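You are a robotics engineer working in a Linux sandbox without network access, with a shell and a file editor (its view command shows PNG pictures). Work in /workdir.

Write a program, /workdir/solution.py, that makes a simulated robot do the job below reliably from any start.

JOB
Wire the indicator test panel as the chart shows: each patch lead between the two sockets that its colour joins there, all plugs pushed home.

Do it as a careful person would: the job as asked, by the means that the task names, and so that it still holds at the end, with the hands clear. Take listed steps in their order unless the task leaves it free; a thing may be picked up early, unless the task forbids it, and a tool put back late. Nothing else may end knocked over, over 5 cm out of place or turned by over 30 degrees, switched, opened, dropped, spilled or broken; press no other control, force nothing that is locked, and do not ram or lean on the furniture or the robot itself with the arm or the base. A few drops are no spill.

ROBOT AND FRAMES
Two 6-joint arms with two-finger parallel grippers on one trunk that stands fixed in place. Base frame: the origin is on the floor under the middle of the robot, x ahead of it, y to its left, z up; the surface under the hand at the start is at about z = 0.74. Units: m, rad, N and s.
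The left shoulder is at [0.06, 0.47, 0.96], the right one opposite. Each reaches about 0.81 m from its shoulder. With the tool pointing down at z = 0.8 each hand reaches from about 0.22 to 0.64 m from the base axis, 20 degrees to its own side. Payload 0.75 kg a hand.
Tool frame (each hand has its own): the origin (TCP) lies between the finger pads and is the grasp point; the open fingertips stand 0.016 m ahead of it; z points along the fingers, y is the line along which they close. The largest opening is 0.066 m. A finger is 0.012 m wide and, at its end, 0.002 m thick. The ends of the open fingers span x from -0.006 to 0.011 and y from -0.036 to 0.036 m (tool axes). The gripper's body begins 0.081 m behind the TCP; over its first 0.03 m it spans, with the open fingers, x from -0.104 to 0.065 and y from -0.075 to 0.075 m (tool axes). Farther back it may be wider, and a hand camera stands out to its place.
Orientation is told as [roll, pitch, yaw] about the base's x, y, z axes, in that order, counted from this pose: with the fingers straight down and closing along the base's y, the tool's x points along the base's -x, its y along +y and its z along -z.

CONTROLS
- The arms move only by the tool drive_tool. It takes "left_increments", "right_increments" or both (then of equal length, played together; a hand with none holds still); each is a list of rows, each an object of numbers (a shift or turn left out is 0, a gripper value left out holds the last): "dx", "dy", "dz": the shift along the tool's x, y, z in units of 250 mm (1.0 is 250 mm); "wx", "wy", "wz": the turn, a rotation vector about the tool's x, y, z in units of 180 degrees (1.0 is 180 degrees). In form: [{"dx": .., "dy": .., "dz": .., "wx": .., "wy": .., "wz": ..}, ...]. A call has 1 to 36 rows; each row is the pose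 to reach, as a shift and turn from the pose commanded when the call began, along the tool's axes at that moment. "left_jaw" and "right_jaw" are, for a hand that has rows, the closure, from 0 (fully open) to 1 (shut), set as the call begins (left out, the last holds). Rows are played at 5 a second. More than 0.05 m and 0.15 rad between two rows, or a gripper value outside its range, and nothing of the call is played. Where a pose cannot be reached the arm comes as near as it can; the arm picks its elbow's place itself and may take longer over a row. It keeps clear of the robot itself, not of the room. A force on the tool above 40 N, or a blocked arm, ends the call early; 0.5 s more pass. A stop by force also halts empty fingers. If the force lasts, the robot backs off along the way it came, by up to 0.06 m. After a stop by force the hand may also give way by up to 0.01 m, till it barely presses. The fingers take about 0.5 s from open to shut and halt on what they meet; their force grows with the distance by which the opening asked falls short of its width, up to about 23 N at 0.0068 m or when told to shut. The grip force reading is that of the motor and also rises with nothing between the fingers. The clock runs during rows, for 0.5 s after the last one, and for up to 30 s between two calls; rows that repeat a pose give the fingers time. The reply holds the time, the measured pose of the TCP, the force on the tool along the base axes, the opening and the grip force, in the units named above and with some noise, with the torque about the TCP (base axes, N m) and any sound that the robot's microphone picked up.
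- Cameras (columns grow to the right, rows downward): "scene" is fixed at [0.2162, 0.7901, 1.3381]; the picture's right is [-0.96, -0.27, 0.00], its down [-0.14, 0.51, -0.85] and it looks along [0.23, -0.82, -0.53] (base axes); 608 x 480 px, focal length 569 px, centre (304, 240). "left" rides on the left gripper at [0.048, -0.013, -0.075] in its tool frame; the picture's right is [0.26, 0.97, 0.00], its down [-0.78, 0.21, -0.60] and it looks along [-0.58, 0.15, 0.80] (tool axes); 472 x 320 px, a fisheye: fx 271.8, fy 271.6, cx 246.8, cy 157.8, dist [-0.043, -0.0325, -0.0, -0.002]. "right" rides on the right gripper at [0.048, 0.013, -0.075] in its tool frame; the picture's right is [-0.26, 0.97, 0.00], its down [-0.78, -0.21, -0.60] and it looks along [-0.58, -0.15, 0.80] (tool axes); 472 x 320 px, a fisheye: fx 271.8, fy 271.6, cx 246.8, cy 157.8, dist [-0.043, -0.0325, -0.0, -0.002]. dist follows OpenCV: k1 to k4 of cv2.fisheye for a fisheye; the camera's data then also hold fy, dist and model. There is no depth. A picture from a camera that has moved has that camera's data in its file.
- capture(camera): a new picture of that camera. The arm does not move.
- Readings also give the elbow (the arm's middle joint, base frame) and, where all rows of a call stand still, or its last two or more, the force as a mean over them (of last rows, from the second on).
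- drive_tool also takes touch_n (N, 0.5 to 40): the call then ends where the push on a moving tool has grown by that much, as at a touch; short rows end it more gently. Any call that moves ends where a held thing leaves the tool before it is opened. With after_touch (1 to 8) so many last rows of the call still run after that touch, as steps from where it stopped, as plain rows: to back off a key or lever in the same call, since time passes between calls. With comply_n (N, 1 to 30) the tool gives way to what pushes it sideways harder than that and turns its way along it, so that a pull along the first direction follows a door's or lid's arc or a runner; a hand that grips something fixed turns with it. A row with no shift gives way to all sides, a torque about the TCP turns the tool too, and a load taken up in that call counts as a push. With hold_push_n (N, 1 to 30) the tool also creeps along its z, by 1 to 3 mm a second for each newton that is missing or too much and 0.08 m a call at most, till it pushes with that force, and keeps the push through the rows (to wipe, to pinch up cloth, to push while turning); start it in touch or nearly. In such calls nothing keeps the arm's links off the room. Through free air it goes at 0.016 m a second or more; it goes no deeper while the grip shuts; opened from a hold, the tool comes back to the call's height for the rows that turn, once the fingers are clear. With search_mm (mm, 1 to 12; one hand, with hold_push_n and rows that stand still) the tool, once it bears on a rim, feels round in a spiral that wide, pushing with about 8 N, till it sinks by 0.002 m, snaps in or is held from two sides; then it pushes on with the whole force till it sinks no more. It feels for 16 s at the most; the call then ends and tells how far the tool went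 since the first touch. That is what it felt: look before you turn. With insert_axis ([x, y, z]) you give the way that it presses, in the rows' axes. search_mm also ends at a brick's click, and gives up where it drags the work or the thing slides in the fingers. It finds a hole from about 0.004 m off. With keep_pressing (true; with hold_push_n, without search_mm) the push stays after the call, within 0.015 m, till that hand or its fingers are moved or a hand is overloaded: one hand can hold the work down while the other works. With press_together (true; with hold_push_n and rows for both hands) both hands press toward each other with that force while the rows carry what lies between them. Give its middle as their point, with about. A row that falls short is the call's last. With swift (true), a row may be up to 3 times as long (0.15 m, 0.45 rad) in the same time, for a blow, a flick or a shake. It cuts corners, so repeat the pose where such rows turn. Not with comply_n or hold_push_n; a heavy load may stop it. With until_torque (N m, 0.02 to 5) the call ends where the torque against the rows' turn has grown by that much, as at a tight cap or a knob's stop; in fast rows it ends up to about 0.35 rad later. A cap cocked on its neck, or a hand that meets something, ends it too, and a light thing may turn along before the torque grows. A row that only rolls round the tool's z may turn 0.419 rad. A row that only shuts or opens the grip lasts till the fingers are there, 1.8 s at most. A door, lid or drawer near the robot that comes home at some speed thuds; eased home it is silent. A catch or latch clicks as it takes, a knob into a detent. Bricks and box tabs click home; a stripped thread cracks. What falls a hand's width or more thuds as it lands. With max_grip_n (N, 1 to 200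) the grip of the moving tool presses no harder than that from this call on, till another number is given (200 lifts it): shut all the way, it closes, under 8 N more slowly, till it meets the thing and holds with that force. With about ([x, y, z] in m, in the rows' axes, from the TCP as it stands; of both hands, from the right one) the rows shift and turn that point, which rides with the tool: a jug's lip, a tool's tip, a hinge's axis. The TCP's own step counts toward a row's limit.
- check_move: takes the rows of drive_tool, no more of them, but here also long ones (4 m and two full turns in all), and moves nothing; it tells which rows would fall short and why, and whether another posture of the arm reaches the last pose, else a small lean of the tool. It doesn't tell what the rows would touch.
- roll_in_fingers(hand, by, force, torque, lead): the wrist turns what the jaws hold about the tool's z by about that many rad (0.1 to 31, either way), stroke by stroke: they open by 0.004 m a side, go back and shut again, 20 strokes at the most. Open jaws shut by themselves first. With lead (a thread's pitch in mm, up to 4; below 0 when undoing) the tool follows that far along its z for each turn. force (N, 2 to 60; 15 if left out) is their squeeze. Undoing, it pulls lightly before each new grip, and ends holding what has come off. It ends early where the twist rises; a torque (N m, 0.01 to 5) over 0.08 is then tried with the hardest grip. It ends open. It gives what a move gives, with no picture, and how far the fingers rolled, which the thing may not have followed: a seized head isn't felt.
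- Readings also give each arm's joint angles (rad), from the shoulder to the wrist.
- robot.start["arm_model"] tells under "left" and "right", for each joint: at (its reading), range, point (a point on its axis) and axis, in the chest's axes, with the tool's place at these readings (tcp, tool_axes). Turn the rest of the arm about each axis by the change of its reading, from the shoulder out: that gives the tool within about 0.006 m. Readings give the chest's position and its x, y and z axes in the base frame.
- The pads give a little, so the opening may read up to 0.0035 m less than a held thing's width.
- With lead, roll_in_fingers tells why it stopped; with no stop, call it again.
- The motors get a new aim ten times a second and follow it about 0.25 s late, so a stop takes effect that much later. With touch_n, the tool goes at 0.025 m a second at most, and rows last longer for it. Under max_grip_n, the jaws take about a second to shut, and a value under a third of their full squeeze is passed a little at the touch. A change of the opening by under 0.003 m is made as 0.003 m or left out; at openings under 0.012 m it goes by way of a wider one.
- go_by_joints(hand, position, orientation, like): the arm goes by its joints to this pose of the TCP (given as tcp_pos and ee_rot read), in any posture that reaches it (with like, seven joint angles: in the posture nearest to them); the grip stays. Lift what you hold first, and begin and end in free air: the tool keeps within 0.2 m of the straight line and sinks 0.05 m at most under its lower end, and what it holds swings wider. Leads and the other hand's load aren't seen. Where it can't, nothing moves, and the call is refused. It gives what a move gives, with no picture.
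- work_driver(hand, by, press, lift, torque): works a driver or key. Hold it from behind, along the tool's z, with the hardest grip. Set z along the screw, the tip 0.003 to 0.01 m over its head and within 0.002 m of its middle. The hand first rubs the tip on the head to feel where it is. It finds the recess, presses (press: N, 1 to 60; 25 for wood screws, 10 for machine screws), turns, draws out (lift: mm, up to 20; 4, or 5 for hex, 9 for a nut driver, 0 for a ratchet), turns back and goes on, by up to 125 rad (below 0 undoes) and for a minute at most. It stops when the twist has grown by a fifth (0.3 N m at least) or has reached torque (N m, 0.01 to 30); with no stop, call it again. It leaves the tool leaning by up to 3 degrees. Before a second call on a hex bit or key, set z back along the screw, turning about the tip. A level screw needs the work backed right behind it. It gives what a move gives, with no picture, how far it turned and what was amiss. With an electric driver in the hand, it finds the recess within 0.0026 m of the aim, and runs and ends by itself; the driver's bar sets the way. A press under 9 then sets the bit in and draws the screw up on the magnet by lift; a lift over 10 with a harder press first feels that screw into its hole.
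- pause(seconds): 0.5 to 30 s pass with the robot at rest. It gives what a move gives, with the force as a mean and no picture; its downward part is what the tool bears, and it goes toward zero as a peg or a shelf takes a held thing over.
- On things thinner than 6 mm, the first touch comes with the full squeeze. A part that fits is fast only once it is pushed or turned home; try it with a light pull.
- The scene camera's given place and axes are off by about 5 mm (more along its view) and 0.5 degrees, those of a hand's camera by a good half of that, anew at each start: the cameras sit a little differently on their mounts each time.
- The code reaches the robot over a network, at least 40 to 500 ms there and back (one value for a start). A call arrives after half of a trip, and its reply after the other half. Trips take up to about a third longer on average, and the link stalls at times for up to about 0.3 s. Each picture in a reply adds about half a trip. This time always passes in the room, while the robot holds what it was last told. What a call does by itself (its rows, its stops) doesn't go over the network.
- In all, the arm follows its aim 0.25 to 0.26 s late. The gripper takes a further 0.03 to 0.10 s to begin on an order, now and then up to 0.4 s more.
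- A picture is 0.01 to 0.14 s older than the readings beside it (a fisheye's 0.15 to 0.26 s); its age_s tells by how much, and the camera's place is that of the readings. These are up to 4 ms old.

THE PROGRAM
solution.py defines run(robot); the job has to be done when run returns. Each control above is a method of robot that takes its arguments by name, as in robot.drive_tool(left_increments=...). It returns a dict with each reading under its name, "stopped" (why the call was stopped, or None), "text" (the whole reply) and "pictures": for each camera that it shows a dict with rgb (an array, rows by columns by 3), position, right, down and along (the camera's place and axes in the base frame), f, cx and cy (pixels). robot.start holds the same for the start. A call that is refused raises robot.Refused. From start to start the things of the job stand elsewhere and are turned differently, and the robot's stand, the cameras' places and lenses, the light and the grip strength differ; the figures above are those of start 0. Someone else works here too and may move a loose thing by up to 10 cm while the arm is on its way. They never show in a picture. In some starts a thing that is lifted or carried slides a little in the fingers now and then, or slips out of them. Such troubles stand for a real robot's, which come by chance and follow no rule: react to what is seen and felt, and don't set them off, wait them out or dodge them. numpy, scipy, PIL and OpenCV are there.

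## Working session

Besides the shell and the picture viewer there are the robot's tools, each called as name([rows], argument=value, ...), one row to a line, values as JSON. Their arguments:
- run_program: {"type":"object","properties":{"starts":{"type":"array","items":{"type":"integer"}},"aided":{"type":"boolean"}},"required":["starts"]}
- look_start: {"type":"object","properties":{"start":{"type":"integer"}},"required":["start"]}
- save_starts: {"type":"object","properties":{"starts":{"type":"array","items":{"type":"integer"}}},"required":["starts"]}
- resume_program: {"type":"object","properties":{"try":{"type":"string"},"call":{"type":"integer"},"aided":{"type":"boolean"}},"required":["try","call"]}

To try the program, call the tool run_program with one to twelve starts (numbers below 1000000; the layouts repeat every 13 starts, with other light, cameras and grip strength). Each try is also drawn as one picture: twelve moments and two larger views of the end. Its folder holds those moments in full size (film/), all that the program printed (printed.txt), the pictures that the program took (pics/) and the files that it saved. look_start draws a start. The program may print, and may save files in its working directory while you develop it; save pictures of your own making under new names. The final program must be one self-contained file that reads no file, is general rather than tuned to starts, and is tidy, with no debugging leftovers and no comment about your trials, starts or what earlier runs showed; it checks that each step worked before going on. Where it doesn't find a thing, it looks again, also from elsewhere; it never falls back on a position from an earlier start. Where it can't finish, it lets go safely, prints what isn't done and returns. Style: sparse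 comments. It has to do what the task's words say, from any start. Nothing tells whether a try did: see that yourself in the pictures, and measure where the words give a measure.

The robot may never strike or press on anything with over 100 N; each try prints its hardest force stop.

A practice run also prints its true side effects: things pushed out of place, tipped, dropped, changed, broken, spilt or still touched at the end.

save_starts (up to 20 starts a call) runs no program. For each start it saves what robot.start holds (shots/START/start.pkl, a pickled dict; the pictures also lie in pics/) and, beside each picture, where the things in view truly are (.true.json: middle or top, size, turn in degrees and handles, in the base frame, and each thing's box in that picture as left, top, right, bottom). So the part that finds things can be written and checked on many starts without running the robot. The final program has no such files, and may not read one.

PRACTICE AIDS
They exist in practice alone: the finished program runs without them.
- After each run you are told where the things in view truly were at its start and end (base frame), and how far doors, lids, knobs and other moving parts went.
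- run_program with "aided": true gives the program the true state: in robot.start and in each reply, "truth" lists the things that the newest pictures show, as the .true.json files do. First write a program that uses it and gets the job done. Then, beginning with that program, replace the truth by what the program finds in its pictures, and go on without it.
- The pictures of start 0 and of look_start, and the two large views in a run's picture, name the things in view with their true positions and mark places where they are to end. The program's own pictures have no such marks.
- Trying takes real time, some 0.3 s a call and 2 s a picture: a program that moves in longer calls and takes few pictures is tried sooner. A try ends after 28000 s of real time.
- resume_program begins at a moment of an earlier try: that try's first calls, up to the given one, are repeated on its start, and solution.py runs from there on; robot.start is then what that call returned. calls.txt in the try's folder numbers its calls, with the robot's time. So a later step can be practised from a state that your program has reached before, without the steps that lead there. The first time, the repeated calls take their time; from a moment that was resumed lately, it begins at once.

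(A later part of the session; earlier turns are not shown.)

```bash
cd /workdir; ls; ls src dev runs; wc -l src/*.py dev/*.py; cat src/10_geom.py
```

```text
dev
pics
runs
shots
solution.py
src
start0
view
dev:
build.sh
cam.py
e1.py
e2.py
e3.py
e4.py
e5.py
e6.py
e7.py
explib.py
finger.pkl
fit_finger.py
hook.py
ins.py
joints.py
lib.py
mont.py
panelfits.pkl
plot.py
t1.py
t2.py
t2b.py
t3.py
t4.py
t5.py
t6.py
t7.py
t8.py
t9.py
t_bundle.py
t_col.py
t_joint.py
t_joint2.py
t_panel.py
t_steps.py
t_x.py

runs:
002_start0
003_start1
003_start10
003_start2
003_start4
003_start5
003_start9
004_start1
005_start1
006_start1
007_start1
008_start1
009_start1
010_start13
010_start14
010_start15
010_start16
010_start17
010_start18
010_start19
010_start20
010_start21
010_start22
010_start23
010_start24

src:
10_geom.py
20_panel.py
30_plug.py
40_arm.py
  159 src/10_geom.py
  163 src/20_panel.py
   80 src/30_plug.py
  223 src/40_arm.py
   40 dev/cam.py
   25 dev/e1.py
   24 dev/e2.py
   22 dev/e3.py
   60 dev/e4.py
   18 dev/e5.py
   47 dev/e6.py
   15 dev/e7.py
   35 dev/explib.py
   60 dev/fit_finger.py
   47 dev/hook.py
   12 dev/ins.py
   25 dev/joints.py
   17 dev/lib.py
   26 dev/mont.py
   12 dev/plot.py
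   11 dev/t1.py
   77 dev/t2.py
   81 dev/t2b.py
   10 dev/t3.py
    9 dev/t4.py
   11 dev/t5.py
   20 dev/t6.py
   14 dev/t7.py
    9 dev/t8.py
    6 dev/t9.py
   46 dev/t_bundle.py
   11 dev/t_col.py
   25 dev/t_joint.py
   22 dev/t_joint2.py
   31 dev/t_panel.py
   25 dev/t_steps.py
   18 dev/t_x.py
 1536 total
"""Wires the indicator test panel as its chart shows.

All work is done in the panel's frame: origin on the table under the middle of the socket face,
x into the panel, y to the left, z up. The printed face serves as a marker from which the hand
cameras learn where the hands truly are.
"""
import copy
import itertools

import cv2
import numpy as np
from scipy.linalg import block_diag
from scipy.ndimage import gaussian_filter1d
from scipy.spatial.transform import Rotation

X, Y, Z = np.eye(3)
FINGERS_DOWN = np.diag([-1.0, 1.0, -1.0])


def turn(vector):
    return Rotation.from_rotvec(vector).as_matrix()


def turn_between(start, end):
    return Rotation.from_matrix(end @ start.T).as_rotvec()


def unit(v):
    v = np.asarray(v, float)
    return v / (np.linalg.norm(v, axis=-1, keepdims=True) + 1e-12)


def variances(*spreads):
    return np.diag(np.hstack(spreads) ** 2)


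def heading(yaw):
    return np.array([np.cos(yaw), np.sin(yaw), 0.0])


def wrap(angle):
    return (angle + np.pi) % (2 * np.pi) - np.pi


def tool_axes(tilt, yaw=0.0, lean=0.0):
    """Fingers tilted forward along the heading yaw, the hand leaning about that heading."""
    return turn(Z * yaw) @ turn(X * lean) @ turn(-Y * tilt) @ FINGERS_DOWN


def plane_grid(origin, across, down, columns, rows):
    return origin + columns[None, :, None] * across + rows[:, None, None] * down


class View:
    """One picture with its camera."""

    def __init__(self, picture):
        self.rgb = np.ascontiguousarray(picture["rgb"], np.uint8)
        self.position = np.array(picture["position"], float)
        u, _, vt = np.linalg.svd(np.column_stack([picture[k] for k in ("right", "down", "along")]))
        self.axes = u @ vt
        self.focal = np.array([picture["f"], picture.get("fy", picture["f"])], float)
        self.centre = np.array([picture["cx"], picture["cy"]], float)
        self.dist = np.array(picture["dist"], float) if picture.get("model") == "fisheye" else None
        self.clear = np.ones(self.rgb.shape[:2], np.uint8)
        if self.dist is not None:
            rows, columns = np.indices(self.clear.shape)
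            radius = np.hypot(columns - self.centre[0], rows - self.centre[1])
            self.clear[radius > 0.9 * self.focal[0]] = 0

    def placed(self, position, axes):
        view = copy.copy(self)
        view.position, view.axes = position, axes
        return view

    def _stretch(self, angle):
        k, a2 = self.dist, angle * angle
        return 1 + a2 * (k[0] + a2 * (k[1] + a2 * (k[2] + a2 * k[3])))

    def project(self, points):
        v = (np.asarray(points) - self.position) @ self.axes
        if self.dist is None:
            return v[..., :2] / np.maximum(v[..., 2:], 1e-3) * self.focal + self.centre
        radius = np.hypot(v[..., 0], v[..., 1]) + 1e-12
        angle = np.minimum(np.arctan2(radius, v[..., 2]), 1.3)
        return v[..., :2] * (angle * self._stretch(angle) / radius)[..., None] * self.focal + self.centre

    def pick(self, image, pixels, smooth=True, border=cv2.BORDER_CONSTANT):
        pixels = np.asarray(pixels, np.float32)
        grid = pixels if pixels.ndim == 3 else pixels.reshape(1, -1, 2)
        values = cv2.remap(image, grid, None, cv2.INTER_LINEAR if smooth else cv2.INTER_NEAREST, borderMode=border)
        return values.reshape(pixels.shape[:-1] + image.shape[2:])

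    def sees(self, pixels):
        return self.pick(self.clear, pixels, smooth=False) > 0

    def rectify(self, points, image=None):
        """The picture at a grid of points, and where these are in sight."""
        pixels = self.project(points)
        return self.pick(self.rgb if image is None else image, pixels, border=cv2.BORDER_REPLICATE), self.sees(pixels)

    def outline(self, points, tangents, outwards):
        """Pixels of edge points, and the edge's normals there on the side of the outward directions."""
        pixels = self.project(points)
        along = unit(self.project(points + 1e-4 * tangents) - pixels)
        normals = np.column_stack([along[:, 1], -along[:, 0]])
        side = ((self.project(points + 1e-4 * outwards) - pixels) * normals).sum(1)
        return pixels, normals * np.sign(side)[:, None]


def find_edges(view, image, pixels, normals, reach):
    """Offset and height of the best rise of the image along each normal."""
    steps = np.arange(-reach - 2, reach + 2.01, 0.5)
    profile = view.pick(image, pixels[:, None] + normals[:, None] * steps[:, None], border=cv2.BORDER_REPLICATE)
    slope = 2 * gaussian_filter1d(profile, 1.5, axis=1, order=1)
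    nearness = 1 - 0.4 * (steps / (reach + 1)) ** 2
    best = np.argmax((slope * nearness)[:, 3:-3], axis=1) + 3
    a, b, c = (slope[np.arange(len(best)), best + k] for k in (-1, 0, 1))
    peaked = (b >= a - 0.02 * abs(b)) & (b >= c - 0.02 * abs(b))
    fraction = np.clip(0.5 * (a - c) / np.minimum(a - 2 * b + c, -1e-9), -1, 1)
    return steps[best] + 0.5 * fraction, np.where(peaked, b, 0.0)


class EdgeFit:
    """Moves a model's outline onto the edges of an image that is brighter outside it.

    outline(x) gives pixels and normals; prior and cov are what is known of x beforehand.
    """

    def __init__(self, view, image, outline, prior, cov, reaches, least, start=None, weights=1.0, noise=0.6):
        prior, spread = np.asarray(prior, float), np.linalg.cholesky(cov)
        x = prior.copy() if start is None else np.array(start, float)
        for reach in reaches:
            pixels, normals = outline(x)
            offsets, heights = find_edges(view, image, pixels, normals, reach)
            self.visible = view.sees(pixels) & view.sees(pixels + 2 * normals) & view.sees(pixels - 2 * normals)
            found = self.visible & (heights > least) & view.sees(pixels + normals * offsets[:, None])
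            slopes = np.column_stack([((outline(x + 1e-3 * d)[0] - pixels) * normals).sum(1) * 1e3
                                      for d in spread.T])
            known, step, scale = np.linalg.solve(spread, x - prior), np.zeros(len(x)), max(0.5, reach / 4)
            for _ in range(6):
                misses = offsets - slopes @ step
                weight = found * weights / (1 + (misses / scale) ** 2) ** 2 / max(noise, scale) ** 2
                normal = (slopes.T * weight) @ slopes + np.eye(len(x))
                step = np.linalg.solve(normal, (slopes.T * weight) @ offsets - known)
            x = x + spread @ step
        self.x = x
        self.misses = offsets - slopes @ step
        self.inliers = found & (np.abs(self.misses) < 1.0)
        self.share = self.inliers.sum() / max(1, self.visible.sum())
        self.cov = spread @ np.linalg.inv(normal) @ spread.T
        self.surprise = np.linalg.norm(known + step)


def edge_points(start, end, outward, count):
    start, end = np.array(start, float), np.array(end, float)
    points = start + (end - start) * ((np.arange(count) + 0.5) / count)[:, None]
    return np.stack([points, np.tile(unit(end - start), (count, 1)), np.tile(outward, (count, 1))], axis=1)
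```

```bash
cd /workdir; cat src/20_panel.py src/30_plug.py
```

```text
# ---------------------------------------------------------------- the panel

PANEL_HALF, FACE_LOW, FACE_HIGH = 0.289, 0.0033, 0.077
GROUP_Y = 0.145 * np.array([1.5, 0.5, -0.5, -1.5])
SOCKET_Y = (GROUP_Y[:, None] + [0.034, -0.034]).ravel()
SOCKET_Z, DISC_RADIUS = 0.04, 0.00805
BAND_HALF, BAND_LOW, BAND_HIGH = 0.068, 0.0577, 0.0749
SOCKET_NAMES = ["FUSE IN", "FUSE OUT", "BATTERY +", "BATTERY -", "FLASHER FEED", "FLASHER LOAD", "LAMP -", "LAMP +"]
# Sizes of the printed words: the groups' titles, and the labels under the sockets.
TITLE_WIDTHS = (0.046, 0.084, 0.083, 0.052)
LABEL_SIZES = ((0.02, 0.015), (0.045, 0.015), (0.012, 0.013), (0.02, 0.005),
               (0.047, 0.012), (0.047, 0.012), (0.02, 0.005), (0.012, 0.013))


def socket_place(number):
    return np.array([0.0, SOCKET_Y[number], SOCKET_Z])


def face_edges():
    """Points, tangents and directions from dark to light on the printed face."""
    parts = []
    for y in GROUP_Y:
        left, right = y + BAND_HALF, y - BAND_HALF
        parts.append(edge_points([0, left, BAND_LOW], [0, right, BAND_LOW], -Z, 26))
        parts.append(edge_points([0, left, BAND_HIGH], [0, right, BAND_HIGH], Z, 14))
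        for end, outward in ((left, Y), (right, -Y)):
            parts.append(edge_points([0, end, BAND_LOW + 0.002], [0, end, BAND_HIGH - 0.002], outward, 5))
    for number in range(len(SOCKET_Y)):
        angles = np.linspace(0, 2 * np.pi, 16, endpoint=False)
        radial = np.outer(np.cos(angles), Y) + np.outer(np.sin(angles), Z)
        parts.append(np.stack([socket_place(number) + DISC_RADIUS * radial, np.cross(X, radial), radial], axis=1))
    parts.append(edge_points([0, PANEL_HALF, FACE_LOW], [0, -PANEL_HALF, FACE_LOW], Z, 80))
    return np.concatenate(parts).transpose(1, 0, 2)


FACE_EDGES = face_edges()
FACE_CELL = 0.0025


def contrast(image, seen):
    """Brightness against that of the surroundings; zero where nothing is seen."""
    seen = seen.astype(np.float32)
    level = np.log(image.astype(np.float32) + 15)
    near, wide = (cv2.GaussianBlur(level * seen, (0, 0), s) / (cv2.GaussianBlur(seen, (0, 0), s) + 1e-3) for s in (0.9, 5))
    return np.clip(near - wide, -0.5, 0.5) * seen


def face_pattern():
    y, z = np.meshgrid(np.arange(0.30, -0.3001, -FACE_CELL), np.arange(0.083, -0.0021, -FACE_CELL))
    shade = np.where((z > FACE_LOW) & (z < FACE_HIGH) & (np.abs(y) < PANEL_HALF), 190.0, 120.0)
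    for middle, width in zip(GROUP_Y, TITLE_WIDTHS):
        shade[(np.abs(y - middle) < BAND_HALF) & (z > BAND_LOW) & (z < BAND_HIGH)] = 55
        shade[(np.abs(y - middle) < width / 2) & (z > BAND_LOW + 0.002) & (z < BAND_HIGH - 0.002)] = 110
    for middle, (width, height) in zip(SOCKET_Y, LABEL_SIZES):
        shade[np.hypot(y - middle, z - SOCKET_Z) < DISC_RADIUS] = 80
        shade[(np.abs(y - middle) < width / 2) & (z < 0.027) & (z > 0.027 - height)] = 115
    return contrast(shade, np.ones(shade.shape))


FACE_PATTERN = face_pattern()


def search_face(view, span):
    """Likely corrections (shift, turn) of the camera's pose, the best first. span: x, y, z and yaw."""
    reach_y, reach_z = (FACE_CELL * np.ceil(s / FACE_CELL) for s in span[1:3])
    columns = np.arange(-0.30 - reach_y, 0.3001 + reach_y, FACE_CELL)
    rows = np.arange(-0.083 - reach_z, 0.0021 + reach_z, FACE_CELL)
    grid = plane_grid(np.zeros(3), -Y, -Z, columns, rows)
    blue = np.ascontiguousarray(view.rgb[..., 2])

    def around(reach, step):
        return step * np.arange(-int(reach / step), int(reach / step) + 1)

    found = []
    step = float(np.clip(-0.05 * view.position[0], 0.006, 0.015))
    for depth, roll, yaw in itertools.product(around(span[0], step), (-0.04, 0.0, 0.04), around(span[3], 0.05)):
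        rotation = np.array([roll, 0.0, yaw])
        image, seen = view.placed(view.position + depth * X, turn(rotation) @ view.axes).rectify(grid, blue)
        score = cv2.matchTemplate(contrast(image, seen), FACE_PATTERN, cv2.TM_CCORR)
        score -= 0.35 * cv2.matchTemplate(seen.astype(np.float32), FACE_PATTERN ** 2, cv2.TM_CCORR)
        _, best, _, (column, row) = cv2.minMaxLoc(score)
        found.append((best, np.array([depth, column * FACE_CELL - reach_y, row * FACE_CELL - reach_z]), rotation))
    return sorted(found, key=lambda f: -f[0])


def fit_face(view, pivot, cov, start, reaches):
    """Fits a shift and a turn about the pivot that put the camera where it truly is."""
    def outline(x):
        rotation = turn(x[3:6])
        moved = view.placed(pivot + x[:3] + rotation @ (view.position - pivot), rotation @ view.axes)
        pixels, normals = moved.outline(*FACE_EDGES)
        return pixels + x[6] * normals, normals

    blue = view.rgb[..., 2].astype(np.float32)
    least = max(3.0, 0.025 * np.percentile(blue, 85))
    return EdgeFit(view, blue, outline, np.zeros(7), block_diag(cov, 0.15 ** 2), reaches, least, start=np.r_[start, 0.0])


def face_found(fit):
    on_sides = np.abs(FACE_EDGES[1][:, 2]) > 0.7
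    return fit.inliers.sum() >= 18 and fit.share > 0.55 and (fit.inliers & on_sides).sum() >= 4


def locate_by_face(view, pivot, cov, span):
    """The fit of the face in this view, or None; span is how far off the camera's pose may be."""
    fits = [fit_face(view, pivot, cov, np.zeros(6), (7, 4, 2, 1.5))] if span[1] < 0.04 else []
    if not (fits and face_found(fits[0]) and fits[0].share > 0.8):
        for _, shift, rotation in search_face(view, span)[:3]:
            start = np.r_[shift + (np.eye(3) - turn(rotation)) @ (view.position - pivot), rotation]
            fits.append(fit_face(view, pivot, cov, start, (6, 4, 3, 2, 1.5)))
    return max(filter(face_found, fits), key=lambda f: f.inliers.sum(), default=None)


# ---------------------------------------------------------------- the fingers

# One finger in the tool frame, with y counted outward from its tip's inner face.
TIP_NEAR, TIP_FAR = np.array([0.008, 0.0003, 0.017]), np.array([-0.0018, 0.0, 0.0159])
FINGER_FAR, FINGER_BACK = np.array([-0.015, 0.0035, -0.02]), np.array([0.0117, 0.0119, -0.005])
FINGER_PARTS = [
    np.array([TIP_NEAR, TIP_FAR, [-0.029, 0.007, -0.058], [-0.02, 0.03, -0.058], [0.018, 0.03, -0.04], [0.019, 0.006, -0.045]]),
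    np.array([[x, y, z] for x, z in ((0.018, -0.044), (0.025, -0.05), (0.027, -0.057), (0.02, -0.07), (-0.02, -0.07))
              for y in (0.007, 0.03)]),
]


def both_fingers(points, width):
    return [(np.asarray(points) + [0, width / 2, 0]) * [1, side, 1] for side in (1, -1)]


def finger_mask(view, width, margin=3):
    """Where the fingers are in a view that is placed in the tool frame."""
    mask = np.zeros(view.clear.shape, np.uint8)
    for part in FINGER_PARTS:
        for corners in both_fingers(part, width):
            for trio in itertools.combinations(corners, 3):
                rim = np.concatenate([np.linspace(trio[i - 1], trio[i], 6) for i in range(3)])
                cv2.fillPoly(mask, [np.round(view.project(rim)).astype(np.int32)], 1)
    return cv2.dilate(mask, cv2.getStructuringElement(cv2.MORPH_ELLIPSE, (2 * margin + 1,) * 2)) > 0


def fit_mount(view, brightest, width):
    """The camera's true place in the tool frame, from the outline of the open fingers."""
    inside = np.array([0.005, 0.003, 0.005])
    edges = np.concatenate([edge_points(a + 0.1 * (b - a), b - 0.1 * (b - a), (a + b) / 2 - inside, count) for a, b, count in
                            ((TIP_FAR, FINGER_FAR, 14), (TIP_NEAR, TIP_FAR, 8), (FINGER_BACK, TIP_NEAR, 12))])
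    points = np.concatenate(both_fingers(edges[:, 0], width))
    tangents = np.concatenate(both_fingers(edges[:, 1], 0))
    pixels = view.project(points)
    along = unit(view.project(points + 1e-4 * tangents) - pixels)
    normals = np.column_stack([along[:, 1], -along[:, 0]])
    middles = np.repeat(view.project(np.array(both_fingers(inside, width))), len(edges), axis=0)
    normals *= np.sign(((pixels - middles) * normals).sum(1))[:, None]

    def outline(x):
        return view.placed(view.position + x, view.axes).project(points), normals

    image = np.minimum(brightest, np.percentile(brightest, 60)).astype(np.float32)
    fits = [EdgeFit(view, image, outline, np.zeros(3), variances([0.005] * 3), (20, 14, 8, 4, 2), 6.0, start=start)
            for start in (np.zeros(3), 0.006 * X, -0.006 * X)]
    best = max(fits, key=lambda f: f.share)
    return (view.position + best.x, best.share)



# ---------------------------------------------------------------- the plugs

PIN, BODY, RELIEF = 0.016, 0.029, 0.011
RADIUS, ROUNDING, RELIEF_RADII = 0.0062, 0.0003, (0.0042, 0.0026)
LYING_Z = 0.0064


class Plug:
    """Where a plug is: the middle of its body's front, and the direction of its pin."""

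    def __init__(self, colour, front, axis):
        self.colour, self.front, self.axis = colour, np.array(front, float), unit(axis)

    def at(self, ahead):
        return self.front + ahead * self.axis

    @property
    def yaw(self):
        return np.arctan2(self.axis[1], self.axis[0])

    def carried(self, place, axes):
        """From the frame of a tool at this pose to the frame that the pose is given in."""
        return Plug(self.colour, place + axes @ self.front, axes @ self.axis)

    def seen_from(self, place, axes):
        return self.carried(-axes.T @ place, axes.T)


def backdrop(rgb, colour):
    """An image that is dark where it has the colour."""
    r, g, b = np.moveaxis(rgb.astype(np.float32), -1, 0)
    return {"black": np.minimum(r, 130), "red": 1.35 * g - r, "green": r - g, "yellow": 1.6 * b - (r + g) / 2}[colour]


def plug_contour(camera_ahead):
    """Rows of (way ahead, radius, angle from the camera's side, end) for a plug's outline; end is 0 along the sides."""
    rows = []
    for side in (1, -1):
        rows += [(-share * BODY, RADIUS, side, 0) for share in np.linspace(0.08, 0.92, 10)]
        rows += [(-BODY - share * RELIEF, np.interp(share, (0, 1), RELIEF_RADII), side, 0) for share in np.linspace(0.4, 0.9, 5)]
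    beyond_front, beyond_rear = np.pi * (camera_ahead > 0), np.pi * (camera_ahead < -BODY)
    rows += [(-ROUNDING, RADIUS - ROUNDING, angle + beyond_front, 1) for angle in np.linspace(-1.3, 1.3, 15)]
    rows += [(ROUNDING - BODY, RADIUS - ROUNDING, angle + beyond_rear, -1) for angle in (-1.35, -1.2, -1.05, 1.05, 1.2, 1.35)]
    return np.array(rows).T


def plug_outline(view, plug, contour):
    ahead, radius, angle, end = contour
    offset = view.position - plug.front
    toward = offset - (offset @ plug.axis) * plug.axis
    taper = np.where(ahead < -BODY, (RELIEF_RADII[0] - RELIEF_RADII[1]) / RELIEF, 0.0)
    grazing = np.arccos(np.clip((radius - taper * (ahead - offset @ plug.axis)) / np.linalg.norm(toward), -1, 1))
    angle = np.where(end == 0, angle * grazing, angle)
    radial = np.outer(np.cos(angle), unit(toward)) + np.outer(np.sin(angle), np.cross(plug.axis, unit(toward)))
    points = plug.front + np.outer(ahead, plug.axis) + radius[:, None] * radial
    tangents = np.where(end[:, None] == 0, plug.axis + taper[:, None] * radial, np.cross(plug.axis, radial))
    normals = unit(np.cross(points - view.position, tangents))
    normals *= np.sign((normals * (0.3 * radial + np.outer(end, plug.axis))).sum(1))[:, None]
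    return view.outline(points + ROUNDING * np.abs(end)[:, None] * normals, tangents, normals)


def fit_plug(view, guess, spreads, pivot=-BODY / 2, reaches=(10, 6, 3, 2, 1.5), start=None):
    """Fits a plug's outline. spreads: how far it may be off along itself, sideways, up, in yaw and in pitch."""
    side = unit(np.cross(Z, guess.axis))
    frame = np.column_stack([guess.axis, side, np.cross(guess.axis, side)])
    contour = plug_contour((view.position - guess.front) @ guess.axis)

    def moved(x):
        axis = unit(frame @ [1, x[3], x[4]])
        return Plug(guess.colour, guess.at(pivot) + frame @ x[:3] - pivot * axis, axis)

    def outline(x):
        pixels, normals = plug_outline(view, moved(x), contour)
        return pixels + x[5] * normals, normals

    fit = EdgeFit(view, backdrop(view.rgb, guess.colour), outline, np.zeros(6), variances(spreads, 0.2), reaches, 2.5, start=start)
    fit.plug, fit.on_front = moved(fit.x), contour[3] > 0
    return fit
```

```bash
cd /workdir; cat src/40_arm.py; cat dev/explib.py dev/e6.py dev/e7.py dev/hook.py dev/lib.py dev/build.sh
```

```text
# ---------------------------------------------------------------- the arms

class Linkage:
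    """An arm's kinematics in the base frame, as its motors read them."""

    def __init__(self, model, chest):
        joints = [i for i, axis in enumerate(model["axis"]) if np.any(axis)]
        self.joints = joints
        self.home = np.array(model["at"])[joints]
        self.limits = np.array(model["range"])[joints]
        self.points = np.array(model["point"])[joints] + chest
        self.axes = unit(np.array(model["axis"])[joints])
        self.tcp = np.array(model["tcp"]) + chest
        u, _, vt = np.linalg.svd(np.array(model["tool_axes"]).T)
        self.tool = u @ vt

    def forward(self, angles):
        """The tool's place, its axes and the Jacobian."""
        rotation, shift, axes, points = np.eye(3), np.zeros(3), [], []
        for step, axis, point in zip(turn(self.axes * (angles - self.home)[:, None]), self.axes, self.points):
            axes.append(rotation @ axis)
            points.append(rotation @ point + shift)
            shift = shift + rotation @ (point - step @ point)
            rotation = rotation @ step
        place = rotation @ self.tcp + shift
        return place, rotation @ self.tool, np.vstack([np.cross(axes, place - np.array(points)).T, np.array(axes).T])

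    def solve(self, place, axes, angles):
        """Joint angles for a pose, near the given ones, and what is left of the way."""
        for _ in range(40):
            at, rotation, jacobian = self.forward(angles)
            miss = np.r_[place - at, turn_between(rotation, axes)]
            if np.abs(miss).max() < 1e-6:
                break
            step = np.linalg.solve(jacobian.T @ jacobian + 1e-5 * np.eye(6), jacobian.T @ miss)
            angles = angles + step / max(1.0, np.abs(step).max() / 0.4)
        return angles, np.abs(miss).max()


class Friction:
    """How far each joint stays behind its command: a band whose middle and half width are learnt."""

    HALVES = np.array([0.0015, 0.018, 0.004, 0.0015, 0.002, 0.001])
    NOISE = np.array([0.001, 0.0012, 0.0018, 0.003, 0.003, 0.004])

    def __init__(self):
        self.band = np.column_stack([[0.0, 0.018, 0.003, 0.0, 0.0, 0.0], self.HALVES])
        self.cov = np.array([variances(0.006, 0.2 * half) for half in self.HALVES])

    def lag(self, directions):
        return self.band[:, 0] - directions * self.band[:, 1]

    def loosen(self, amount):
        self.cov[:, 0, 0] += amount ** 2
        self.cov[:, 1, 1] += (35 * amount * self.HALVES) ** 2
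        self.cov[1, 0, 1] = self.cov[1, 1, 0] = self.cov[1, 0, 1] + 0.5 * amount ** 2

    def learn(self, directions, lags):
        for joint in np.flatnonzero(directions):
            row = np.array([1.0, -directions[joint]])
            gain = self.cov[joint] @ row / (row @ self.cov[joint] @ row + self.NOISE[joint] ** 2)
            self.band[joint] += gain * (lags[joint] - row @ self.band[joint])
            self.cov[joint] -= np.outer(gain, row @ self.cov[joint])
        self.band[:, 1] = np.clip(self.band[:, 1], 0.4 * self.HALVES, 1.6 * self.HALVES)


class Hand:
    """One arm with its gripper and camera. Poses given and returned are true ones, in the panel's frame."""

    OPENING = 0.066
    STIFFNESS = np.array([280.0, 120.0, 400.0, 70.0, 110.0, 20.0])

    def __init__(self, robot, name):
        self.robot, self.name = robot, name
        self.side = 1 if name == "left" else -1
        self.linkage = Linkage(robot.start["arm_model"][name], np.array(robot.start["chest position"]))
        self.angles = self.linkage.home
        self.read(robot.start)
        place, axes = self.linkage.forward(self.angles)[:2]
        self.command = (place, axes)
        view = View(robot.start["pictures"][name])
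        self.given_mount = (axes.T @ (view.position - place), axes.T @ view.axes)
        self.mount = self.given_mount
        self.friction, self.directions = Friction(), np.ones(6)
        self.origin, self.to_panel = np.zeros(3), np.eye(3)
        # Errors of the readings: shift of the base (3), joint offsets (6), sag under gravity (6), the rest (6).
        self.errors = np.zeros(21)
        self.errors_cov = variances([0.015] * 3, [0.03, 0.02, 0.03, 0.06, 0.06, 0.06], [1e-4, 0.05, 0.05, 0.1, 0.15, 0.02],
                                    self.REST)
        self.seen_at = self.pose()

    REST = np.array([0.002, 0.002, 0.002, 0.008, 0.008, 0.008])

    def read(self, reply):
        self.width = reply[self.name + "_width"]
        self.force = np.array(reply[self.name + "_wrist_force"])
        axes = Rotation.from_euler("xyz", reply[self.name + "_ee_rot"]).as_matrix() @ FINGERS_DOWN
        guess = np.array(reply[self.name + "_joint angles"])[self.linkage.joints]
        self.angles = self.linkage.solve(np.array(reply[self.name + "_tcp_pos"]), axes, guess)[0]

    def _levers(self, angles):
        _, axes, jacobian = self.linkage.forward(angles)
        return -(jacobian[:3].T + np.cross(jacobian[3:].T, -0.12 * axes[:, 2]))[:, 2]

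    def _bend(self, angles):
        return self.errors[3:9] + self.errors[9:15] * self._levers(angles)

    def pose(self):
        place, axes, _ = self.linkage.forward(self.angles + self._bend(self.angles))
        return (self.to_panel @ (place - self.origin) + self.errors[:3] + self.errors[15:18],
                turn(self.errors[18:]) @ self.to_panel @ axes)

    def angles_for(self, place, axes, near):
        """The readings at which the tool truly has this pose, and what is left of the way."""
        place = self.to_panel.T @ (place - self.errors[:3] - self.errors[15:18]) + self.origin
        bent, miss = self.linkage.solve(place, self.to_panel.T @ turn(-self.errors[18:]) @ axes, near + self._bend(near))
        return bent - self._bend(bent - self._bend(bent)), miss

    def ease(self, place, axes):
        """How far the arm stays from its limits at this pose, in rad; negative where it is out of reach."""
        angles, miss = self.angles_for(place, axes, self.linkage.home)
        if miss > 1e-4:
            return -1.0 - miss
        room = np.minimum(angles - self.linkage.limits[:, 0], self.linkage.limits[:, 1] - angles)
        return min(room.min(), angles[4] - 0.1)

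    def snap(self):
        """A picture placed in the tool frame."""
        view = View(self.robot.capture(camera=self.name)["pictures"][self.name])
        axes = view.axes @ self.given_mount[1].T
        self.angles = self.linkage.solve(view.position - axes @ self.given_mount[0], axes, self.angles)[0]
        return view.placed(*self.mount)

    def in_room(self, view):
        place, axes = self.pose()
        return view.placed(place + axes @ self.mount[0], axes @ self.mount[1])

    def locate(self, view):
        """Learns the arm's errors from the panel's face in the view; tells whether it was found."""
        place, axes = self.pose()
        way = np.linalg.norm(place - self.seen_at[0]) + 0.2 * np.linalg.norm(turn_between(self.seen_at[1], axes))
        kept = np.r_[np.ones(15), np.full(6, np.exp(-0.04 - way / 0.25))]
        self.errors = self.errors * kept
        self.errors_cov = self.errors_cov * np.outer(kept, kept) + np.diag(np.r_[np.zeros(15), self.REST ** 2] * (1 - kept ** 2))
        jacobian = np.kron(np.eye(2), self.to_panel) @ self.linkage.forward(self.angles + self._bend(self.angles))[2]
        effect = np.hstack([np.eye(6)[:, :3], jacobian, jacobian * self._levers(self.angles), np.eye(6)])
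        self.cov = effect @ self.errors_cov @ effect.T
        spread = np.sqrt(np.diag(self.cov))
        span = np.clip(3 * (spread[:3] + 0.25 * spread[3:].max()), 0.012, 0.06)
        fit = locate_by_face(self.in_room(view), self.pose()[0], self.cov, np.r_[span, min(0.16, 3 * spread[5])])
        found = fit is not None and fit.surprise < 7
        if found:
            gain = self.errors_cov @ effect.T @ np.linalg.inv(self.cov)
            self.errors = self.errors + gain @ fit.x[:6]
            self.errors_cov = self.errors_cov - gain @ (self.cov - fit.cov[:6, :6]) @ gain.T
            self.cov = fit.cov[:6, :6]
        self.seen_at, self.face_fit = self.pose(), fit
        return found

    def look(self):
        """A picture placed in the panel's frame, with the fingers masked."""
        view = self.snap()
        view.clear[finger_mask(view, self.width)] = 0
        self.located = self.locate(view)
        return self.in_room(view)

    def drive(self, commands, width=None, **options):
        """Plays commanded poses of the base frame."""
        place, axes = self.command
        rows = [dict(zip(("dx", "dy", "dz", "wx", "wy", "wz"),
                         np.r_[axes.T @ (p - place) / 0.25, axes.T @ turn_between(axes, a) / np.pi].tolist()))
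                for p, a in commands]
        options[self.name + "_increments"] = rows
        if width is not None:
            options[self.name + "_jaw"] = float(np.clip(1 - width / self.OPENING, 0, 1))
        reply = self.robot.drive_tool(**options)
        self.read(reply)
        self.command = commands[-1]
        if reply["stopped"] or "hold_push_n" in options:
            self.command = self.linkage.forward(self.angles - self.friction.lag(0))[:2]
            self.friction.loosen(0.01)
        return reply

    def jump(self, place, axes):
        """Goes through free air by the joints, after which the command is known exactly."""
        angles = self.angles_for(place, axes, self.linkage.home)[0]
        self.command = self.linkage.forward(angles - self.friction.lag(0))[:2]
        orientation = Rotation.from_matrix(self.command[1] @ FINGERS_DOWN).as_euler("xyz")
        self.read(self.robot.go_by_joints(hand=self.name, position=self.command[0].tolist(), orientation=orientation.tolist()))

    def move(self, *poses, step=0.03, rest=2, width=None, push=None, **options):
        """Goes through the poses on straight lines, leading each joint by its friction and by the push it is to give."""
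        place, axes = self.pose()
        path = [self.angles]
        for goal, goal_axes in poses:
            rotation = turn_between(axes, goal_axes)
            count = int(np.ceil(max(np.linalg.norm(goal - place) / step, np.linalg.norm(rotation) / 0.1, 1)))
            for share in np.arange(1, count + 1) / count:
                path.append(self.angles_for(place + share * (goal - place), turn(share * rotation) @ axes, path[-1])[0])
            place, axes = goal, goal_axes
        load = 0.0
        if push is not None:
            load = self.linkage.forward(path[-1])[2][:3].T @ self.to_panel.T @ push / self.STIFFNESS
        stuck_at, commands = path[0], []
        for before, angles in zip(path, path[1:]):
            reverses = (stuck_at - angles) * self.directions > 1.5 * Friction.NOISE
            reverses &= push is None
            self.directions = np.where(reverses, -self.directions, self.directions)
            stuck_at = np.where((angles - stuck_at) * self.directions > 0, angles, stuck_at)
            lead = load - self.friction.lag(self.directions)
            commands += [self.linkage.forward(q + lead)[:2] for q in ((before, angles) if reverses[1] else (angles,))]
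        commands += commands[-1:] * rest
        for start in range(0, len(commands), 36):
            reply = self.drive(commands[start:start + 36], width, **options)
            if reply["stopped"]:
                return reply
        if push is None:
            self.friction.loosen(0.001 + 0.01 * np.abs(path[-1] - path[0]).max())
            lags = self.angles - self.linkage.solve(*self.command, self.angles)[0]
            went = (path[-1] - path[0]) * self.directions > 0
            self.friction.learn(self.directions * (went | (len(poses) > 1) | (len(path) > 4)), lags)
        return reply
D = np.radians
VIEWS = []
def setup(robot):
    hands = [Hand(robot, n) for n in ('left', 'right')]
    for h in hands:
        h.jump(np.array([0.30, 0.36 * h.side, 1.0]), tool_axes(D(15)))
    v = View(robot.capture(camera='scene')['pictures']['scene']); org = np.array([0.55, 0.0, 0.74]); v = v.placed(v.position - org, v.axes)
    f = locate_by_face(v, np.zeros(3), variances(0.1, 0.2, 0.01, 0.005, 0.005, 0.1), (0.09, 0.2, 0.02, 0))
    org = org - f.x[:3]; org[2] = 0.74; plog('origin', org * 1000, np.degrees(f.x[3:6]))
    for h in hands:
        h.origin = org; h.seen_at = h.pose()
    return hands, org
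def calib(h):
    vs = []
    for p, t in (([-0.25, 0.15, 0.22], 5), ([-0.2, 0.08, 0.16], -15)):
        h.move((np.array(p) * [1, h.side, 1], tool_axes(D(t)))); vs.append(h.snap())
    mp, sh = fit_mount(vs[0], np.max([v.rgb.mean(2) for v in vs], 0), h.width); plog('mount', (mp - h.mount[0]) * 1000, sh)
    h.mount = (mp, h.mount[1])
    for p, t in (([-0.22, 0.12, 0.16], 10), ([-0.12, 0.12, 0.07], 20)):
        go(h, np.array(p) * [1, h.side, 1], tool_axes(D(t))); look(h)
def go(h, p, R, **kw):
    r = h.move((p, R), **kw); P, A = h.pose(); plog('go', p * 1000, 'err', (P - p) * 1000, np.degrees(turn_between(R, A)), 'F', h.force, 'w', h.width); return r
def look(h, quiet=False):
    P0, A0 = h.pose(); v = h.look(); P, A = h.pose(); f = h.face_fit
    if not quiet or not h.located: plog('look', h.located, 'corr', (P - P0) * 1000, np.degrees(turn_between(A0, A)), 'sd', np.sqrt(np.diag(h.cov))[:3] * 1000, f and (int(f.inliers.sum()), round(float(f.share), 2), round(float(f.surprise), 1)))
    VIEWS.append((len(REC.log) - 1, h.name, v, P, A, h.width, REC.truth))
    return v
def dump():
    pickle.dump([(i, n, dict(v.__dict__), P, A, w, t) for i, n, v, P, A, w, t in VIEWS], open('views.pkl', 'wb'))
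def true_plug(colour, near, org):
    ts = [t for t in REC.truth if t['name'] == colour + ' banana plug']
    if not ts: return None
    return min(ts, key=lambda t: np.linalg.norm(np.array(t['centre']) - org - near))
def tstr(colour, near, org):
    t = true_plug(colour, near, org); return t and ((np.array(t['centre']) - org) * 1000, t['yaw'], t['tilt'])
def grasp(h, plug, tilt, back, org):
    R = tool_axes(D(tilt), plug.yaw)
    def tcp(plug):
        R = tool_axes(D(tilt), plug.yaw); p = plug.at(-back) - R @ np.array([0.003, 0, 0.011]); p[2] = -(R @ TIP_NEAR)[2]; return p, R
    go(h, tcp(plug)[0] + [0, 0, 0.05], R, width=0.034)
    for z in (0.025, 0.012, 0.001):
        v = look(h, True); f = fit_plug(v, plug, (.004, .004, .0005, .06, .01)); plug = f.plug
        plog('table', plug.at(-0.012) * 1000, np.degrees(plug.yaw), f.share, tstr(plug.colour, plug.front, org))
        p, R = tcp(plug); go(h, p + [0, 0, z], R, step=0.01)
    go(h, p - [0, 0, 0.001], R, push=-1.0 * Z)
    held = plug.seen_from(*h.pose()); r = h.drive([h.command] * 3, width=0); plog('grip', h.width, held.front * 1000, held.axis)
    held.front[1] = 0; held.axis[1] = 0; held.axis = unit(held.axis)
    go(h, p + [0, 0, 0.04], R, step=0.01)
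    return held
def inhand(h, held, back, org):
    v = look(h, True); g = held.carried(*h.pose()); f = fit_plug(v, g, (.001, .0007, .001, .02, .06), pivot=-back)
    p = f.plug; plog('   held tip', p.at(PIN) * 1000, 'mid', p.at(-0.012) * 1000, 'yaw/pitch', np.degrees([p.yaw, np.arcsin(p.axis[2])]), 'x', f.x[:3] * 1000, round(f.share, 2), int(f.inliers.sum()), 'true', tstr(p.colour, p.front, org))
    return p.seen_from(*h.pose())
def insert(h, held0, sock, tilt, back, org, off):
    R = tool_axes(D(tilt)); hole = socket_place(sock) + np.array([0, *off]) * 1e-3; held = held0
    go(h, hole - 0.035 * X + 0.01 * Z - R @ held.at(PIN), R); held = inhand(h, held0, back, org)
    R = turn(np.cross(R @ held.axis, X)) @ R
    for d in (0.018, 0.011, 0.006, 0.002):
        go(h, hole - d * X - R @ held.at(PIN), R, step=0.005); held = inhand(h, held0, back, org)
    F = 0.0; trim = 0.0; stalls = 0
    for k in range(30):
        x = (h.pose()[0] + R @ held.at(PIN))[0]
        r = go(h, hole + (x + 0.002) * X + trim * Z - R @ held.at(PIN), R, push=F * X)
        tip = h.pose()[0] + R @ held.at(PIN); x2 = tip[0]; plog('  F', F, 'depth', x2 * 1000, 'off', (tip - hole)[1:] * 1000, 'trim', trim * 1000); inhand(h, held, back, org)
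        trim += 0.7 * (hole[2] - tip[2])
        F += 2.5 * (x2 - x < 0.0008)
        if F > 26 or r['stopped'] or h.width < 0.01 or (F > 10 and x2 < 0.001) or x2 > 0.019: break
    P, A = h.pose(); go(h, P, A, push=0 * X); inhand(h, held, back, org)
    return held
def run(robot):
  try:
    hands, org = setup(robot); h = hands[0]; calib(h)
    org = np.array([0.552, 0.055, 0.74])
    for colour, near, sock, tilt, back, off in (('red', [-.11, .06, 0], 2, 15, 0.012, (0, 0)), ('black', [-.05, .25, 0], 0, 15, 0.012, (0, 1.0)), ('black', [-.08, .2, 0], 1, 20, 0.016, (1.5, 0))):
        robot.capture(camera='scene'); t = true_plug(colour, np.array(near), org); plog(t)
        c = np.array(t['centre']) - org; c[2] = LYING_Z; yaw = D(t['yaw'] - 90)
        held = grasp(h, Plug(colour, c + 0.012 * heading(yaw), heading(yaw)), tilt, back, org)
        held = insert(h, held, sock, tilt, back, org, off)
        P, R = h.pose(); h.drive([h.command] * 3, width=0.03); inhand(h, held, back, org)
        go(h, P + [-0.01, 0, 0.06], R); look(h); plog(tstr(colour, socket_place(sock), org))
  finally:
    dump()
def run(robot):
  try:
    hands, org = setup(robot)
    v = View(REC.log[-1][2]['pictures']['scene']); VIEWS.append((3, 'scene', v.placed(v.position - org, v.axes), org, None, 0, REC.truth))
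    for h in hands:
        vs = []
        for y, t in ((0.32, 10), (0.2, -12)):
            h.move((np.array([-0.22, y * h.side - org[1], 0.2]), tool_axes(D(t))), rest=0); vs.append(h.snap())
        mp, sh = fit_mount(vs[0], np.max([v.rgb.mean(2) for v in vs], 0), h.width); plog('mount', (mp - h.mount[0]) * 1000, sh)
        h.mount = (mp, h.mount[1])
        for x, y, z, t in ((-0.22, 0.15, 0.17, 15), (-0.19, 0.08, 0.17, -8), (-0.19, 0.19, 0.17, -8), (-0.19, 0.30, 0.17, -8), (-0.17, 0.14, 0.24, 45), (-0.15, 0.14, 0.27, 70)):
            go(h, np.array([x, y * h.side - org[1], z]), tool_axes(D(t)), rest=1); look(h)
        h.jump(np.array([0.30, 0.36 * h.side, 1.0]) - org, tool_axes(D(15)))
  finally:
    dump()


# ======== development hook
import pickle, traceback, time
np.set_printoptions(precision=1, suppress=True, linewidth=200)
def _same(a, b):
    if isinstance(a, dict): return isinstance(b, dict) and a.keys() == b.keys() and all(_same(a[k], b[k]) for k in a)
    if isinstance(a, (list, tuple)): return isinstance(b, (list, tuple)) and len(a) == len(b) and all(_same(x, y) for x, y in zip(a, b))
    return a == b or (isinstance(a, float) and abs(a - b) < 1e-5)
class Diverged(BaseException): pass
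class Rec:
    def __init__(s, robot):
        s.r = robot; s.Refused = robot.Refused; s.old = []
        if RESUME: s.old = pickle.load(open(RESUME[0], 'rb'))[:RESUME[1] + 1]
        s.start = s.old[0][2] if s.old else robot.start
        s.log = [('start', {}, s.start)]; s.truth = s.start.get('truth')
    def __getattr__(s, name):
        def f(**kw):
            k = len(s.log)
            if k < len(s.old):
                if s.old[k][0] != name or not _same(s.old[k][1], kw): plog('DIVERGED', name, s.old[k][0]); print('DIVERGED at', k); raise Diverged()
                r = s.old[k][2]
            else:
                try: r = getattr(s.r, name)(**kw)
                except s.Refused as e: plog('REFUSED', name, str(e)[:300]); raise
            s.log.append((name, kw, r))
            if r.get('truth') is not None: s.truth = r['truth']
            if r.get('stopped'): plog('STOPPED', r['stopped'])
            extra = [l for l in r.get('text', '').split('\n') if l and not l.startswith(('time', 'left', 'right', 'chest', 'taken', 'stopped'))]
            if extra: plog('TEXT', extra)
            return r
        return f
REC = None
def plog(*a):
    with open('dbg.txt', 'a') as f: print('[%d]' % (len(REC.log) - 1), *[round(float(x), 4) if isinstance(x, (float, np.floating)) else x for x in a], file=f)
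_run = run
def run(robot):
    global REC
    REC = Rec(robot)
    try:
        _run(REC)
    except Diverged:
        pass
    except Exception:
        plog(traceback.format_exc()); print('CRASH', traceback.format_exc()[-600:])
    finally:
        pickle.dump(REC.log, open('log.pkl', 'wb'))
import pickle, sys, glob, time
exec(''.join(open(f).read() for f in sorted(glob.glob('/workdir/src/*.py'))))
sys.path.insert(0,'/workdir/dev')
from mont import mont, overlay
np.set_printoptions(precision=1, suppress=True, linewidth=200)
def load_views(path):
    out=[]
    for i,n,d,P,A,w,t in pickle.load(open(path,'rb')):
        v=View.__new__(View); v.__dict__.update(d); out.append((i,n,v,P,A,w,t))
    return out
def crop(v, centre, half=60, scale=4, gain=1.0, im=None):
    u=np.round(v.project(centre)).astype(int); s=1 if im is None else im.shape[1]//v.rgb.shape[1]
    src=v.rgb if im is None else im
    pad=cv2.copyMakeBorder(src,400*s,400*s,400*s,400*s,cv2.BORDER_CONSTANT)
    c=pad[(u[1]-half+400)*s:(u[1]+half+400)*s,(u[0]-half+400)*s:(u[0]+half+400)*s]
    c=cv2.resize(c,(2*half*scale,)*2,interpolation=cv2.INTER_CUBIC)
    return np.clip(c[::-1,::-1]*float(gain),0,255).astype(np.uint8)
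#!/bin/bash
# build.sh "extra files" [run call]
cd /workdir
cat src/*.py $1 dev/hook.py > solution.py
if [ -n "$2" ]; then echo "RESUME = ('/workdir/runs/$2/log.pkl', $3)" >> solution.py; else echo "RESUME = None" >> solution.py; fi
python3 -c "import solution"
```

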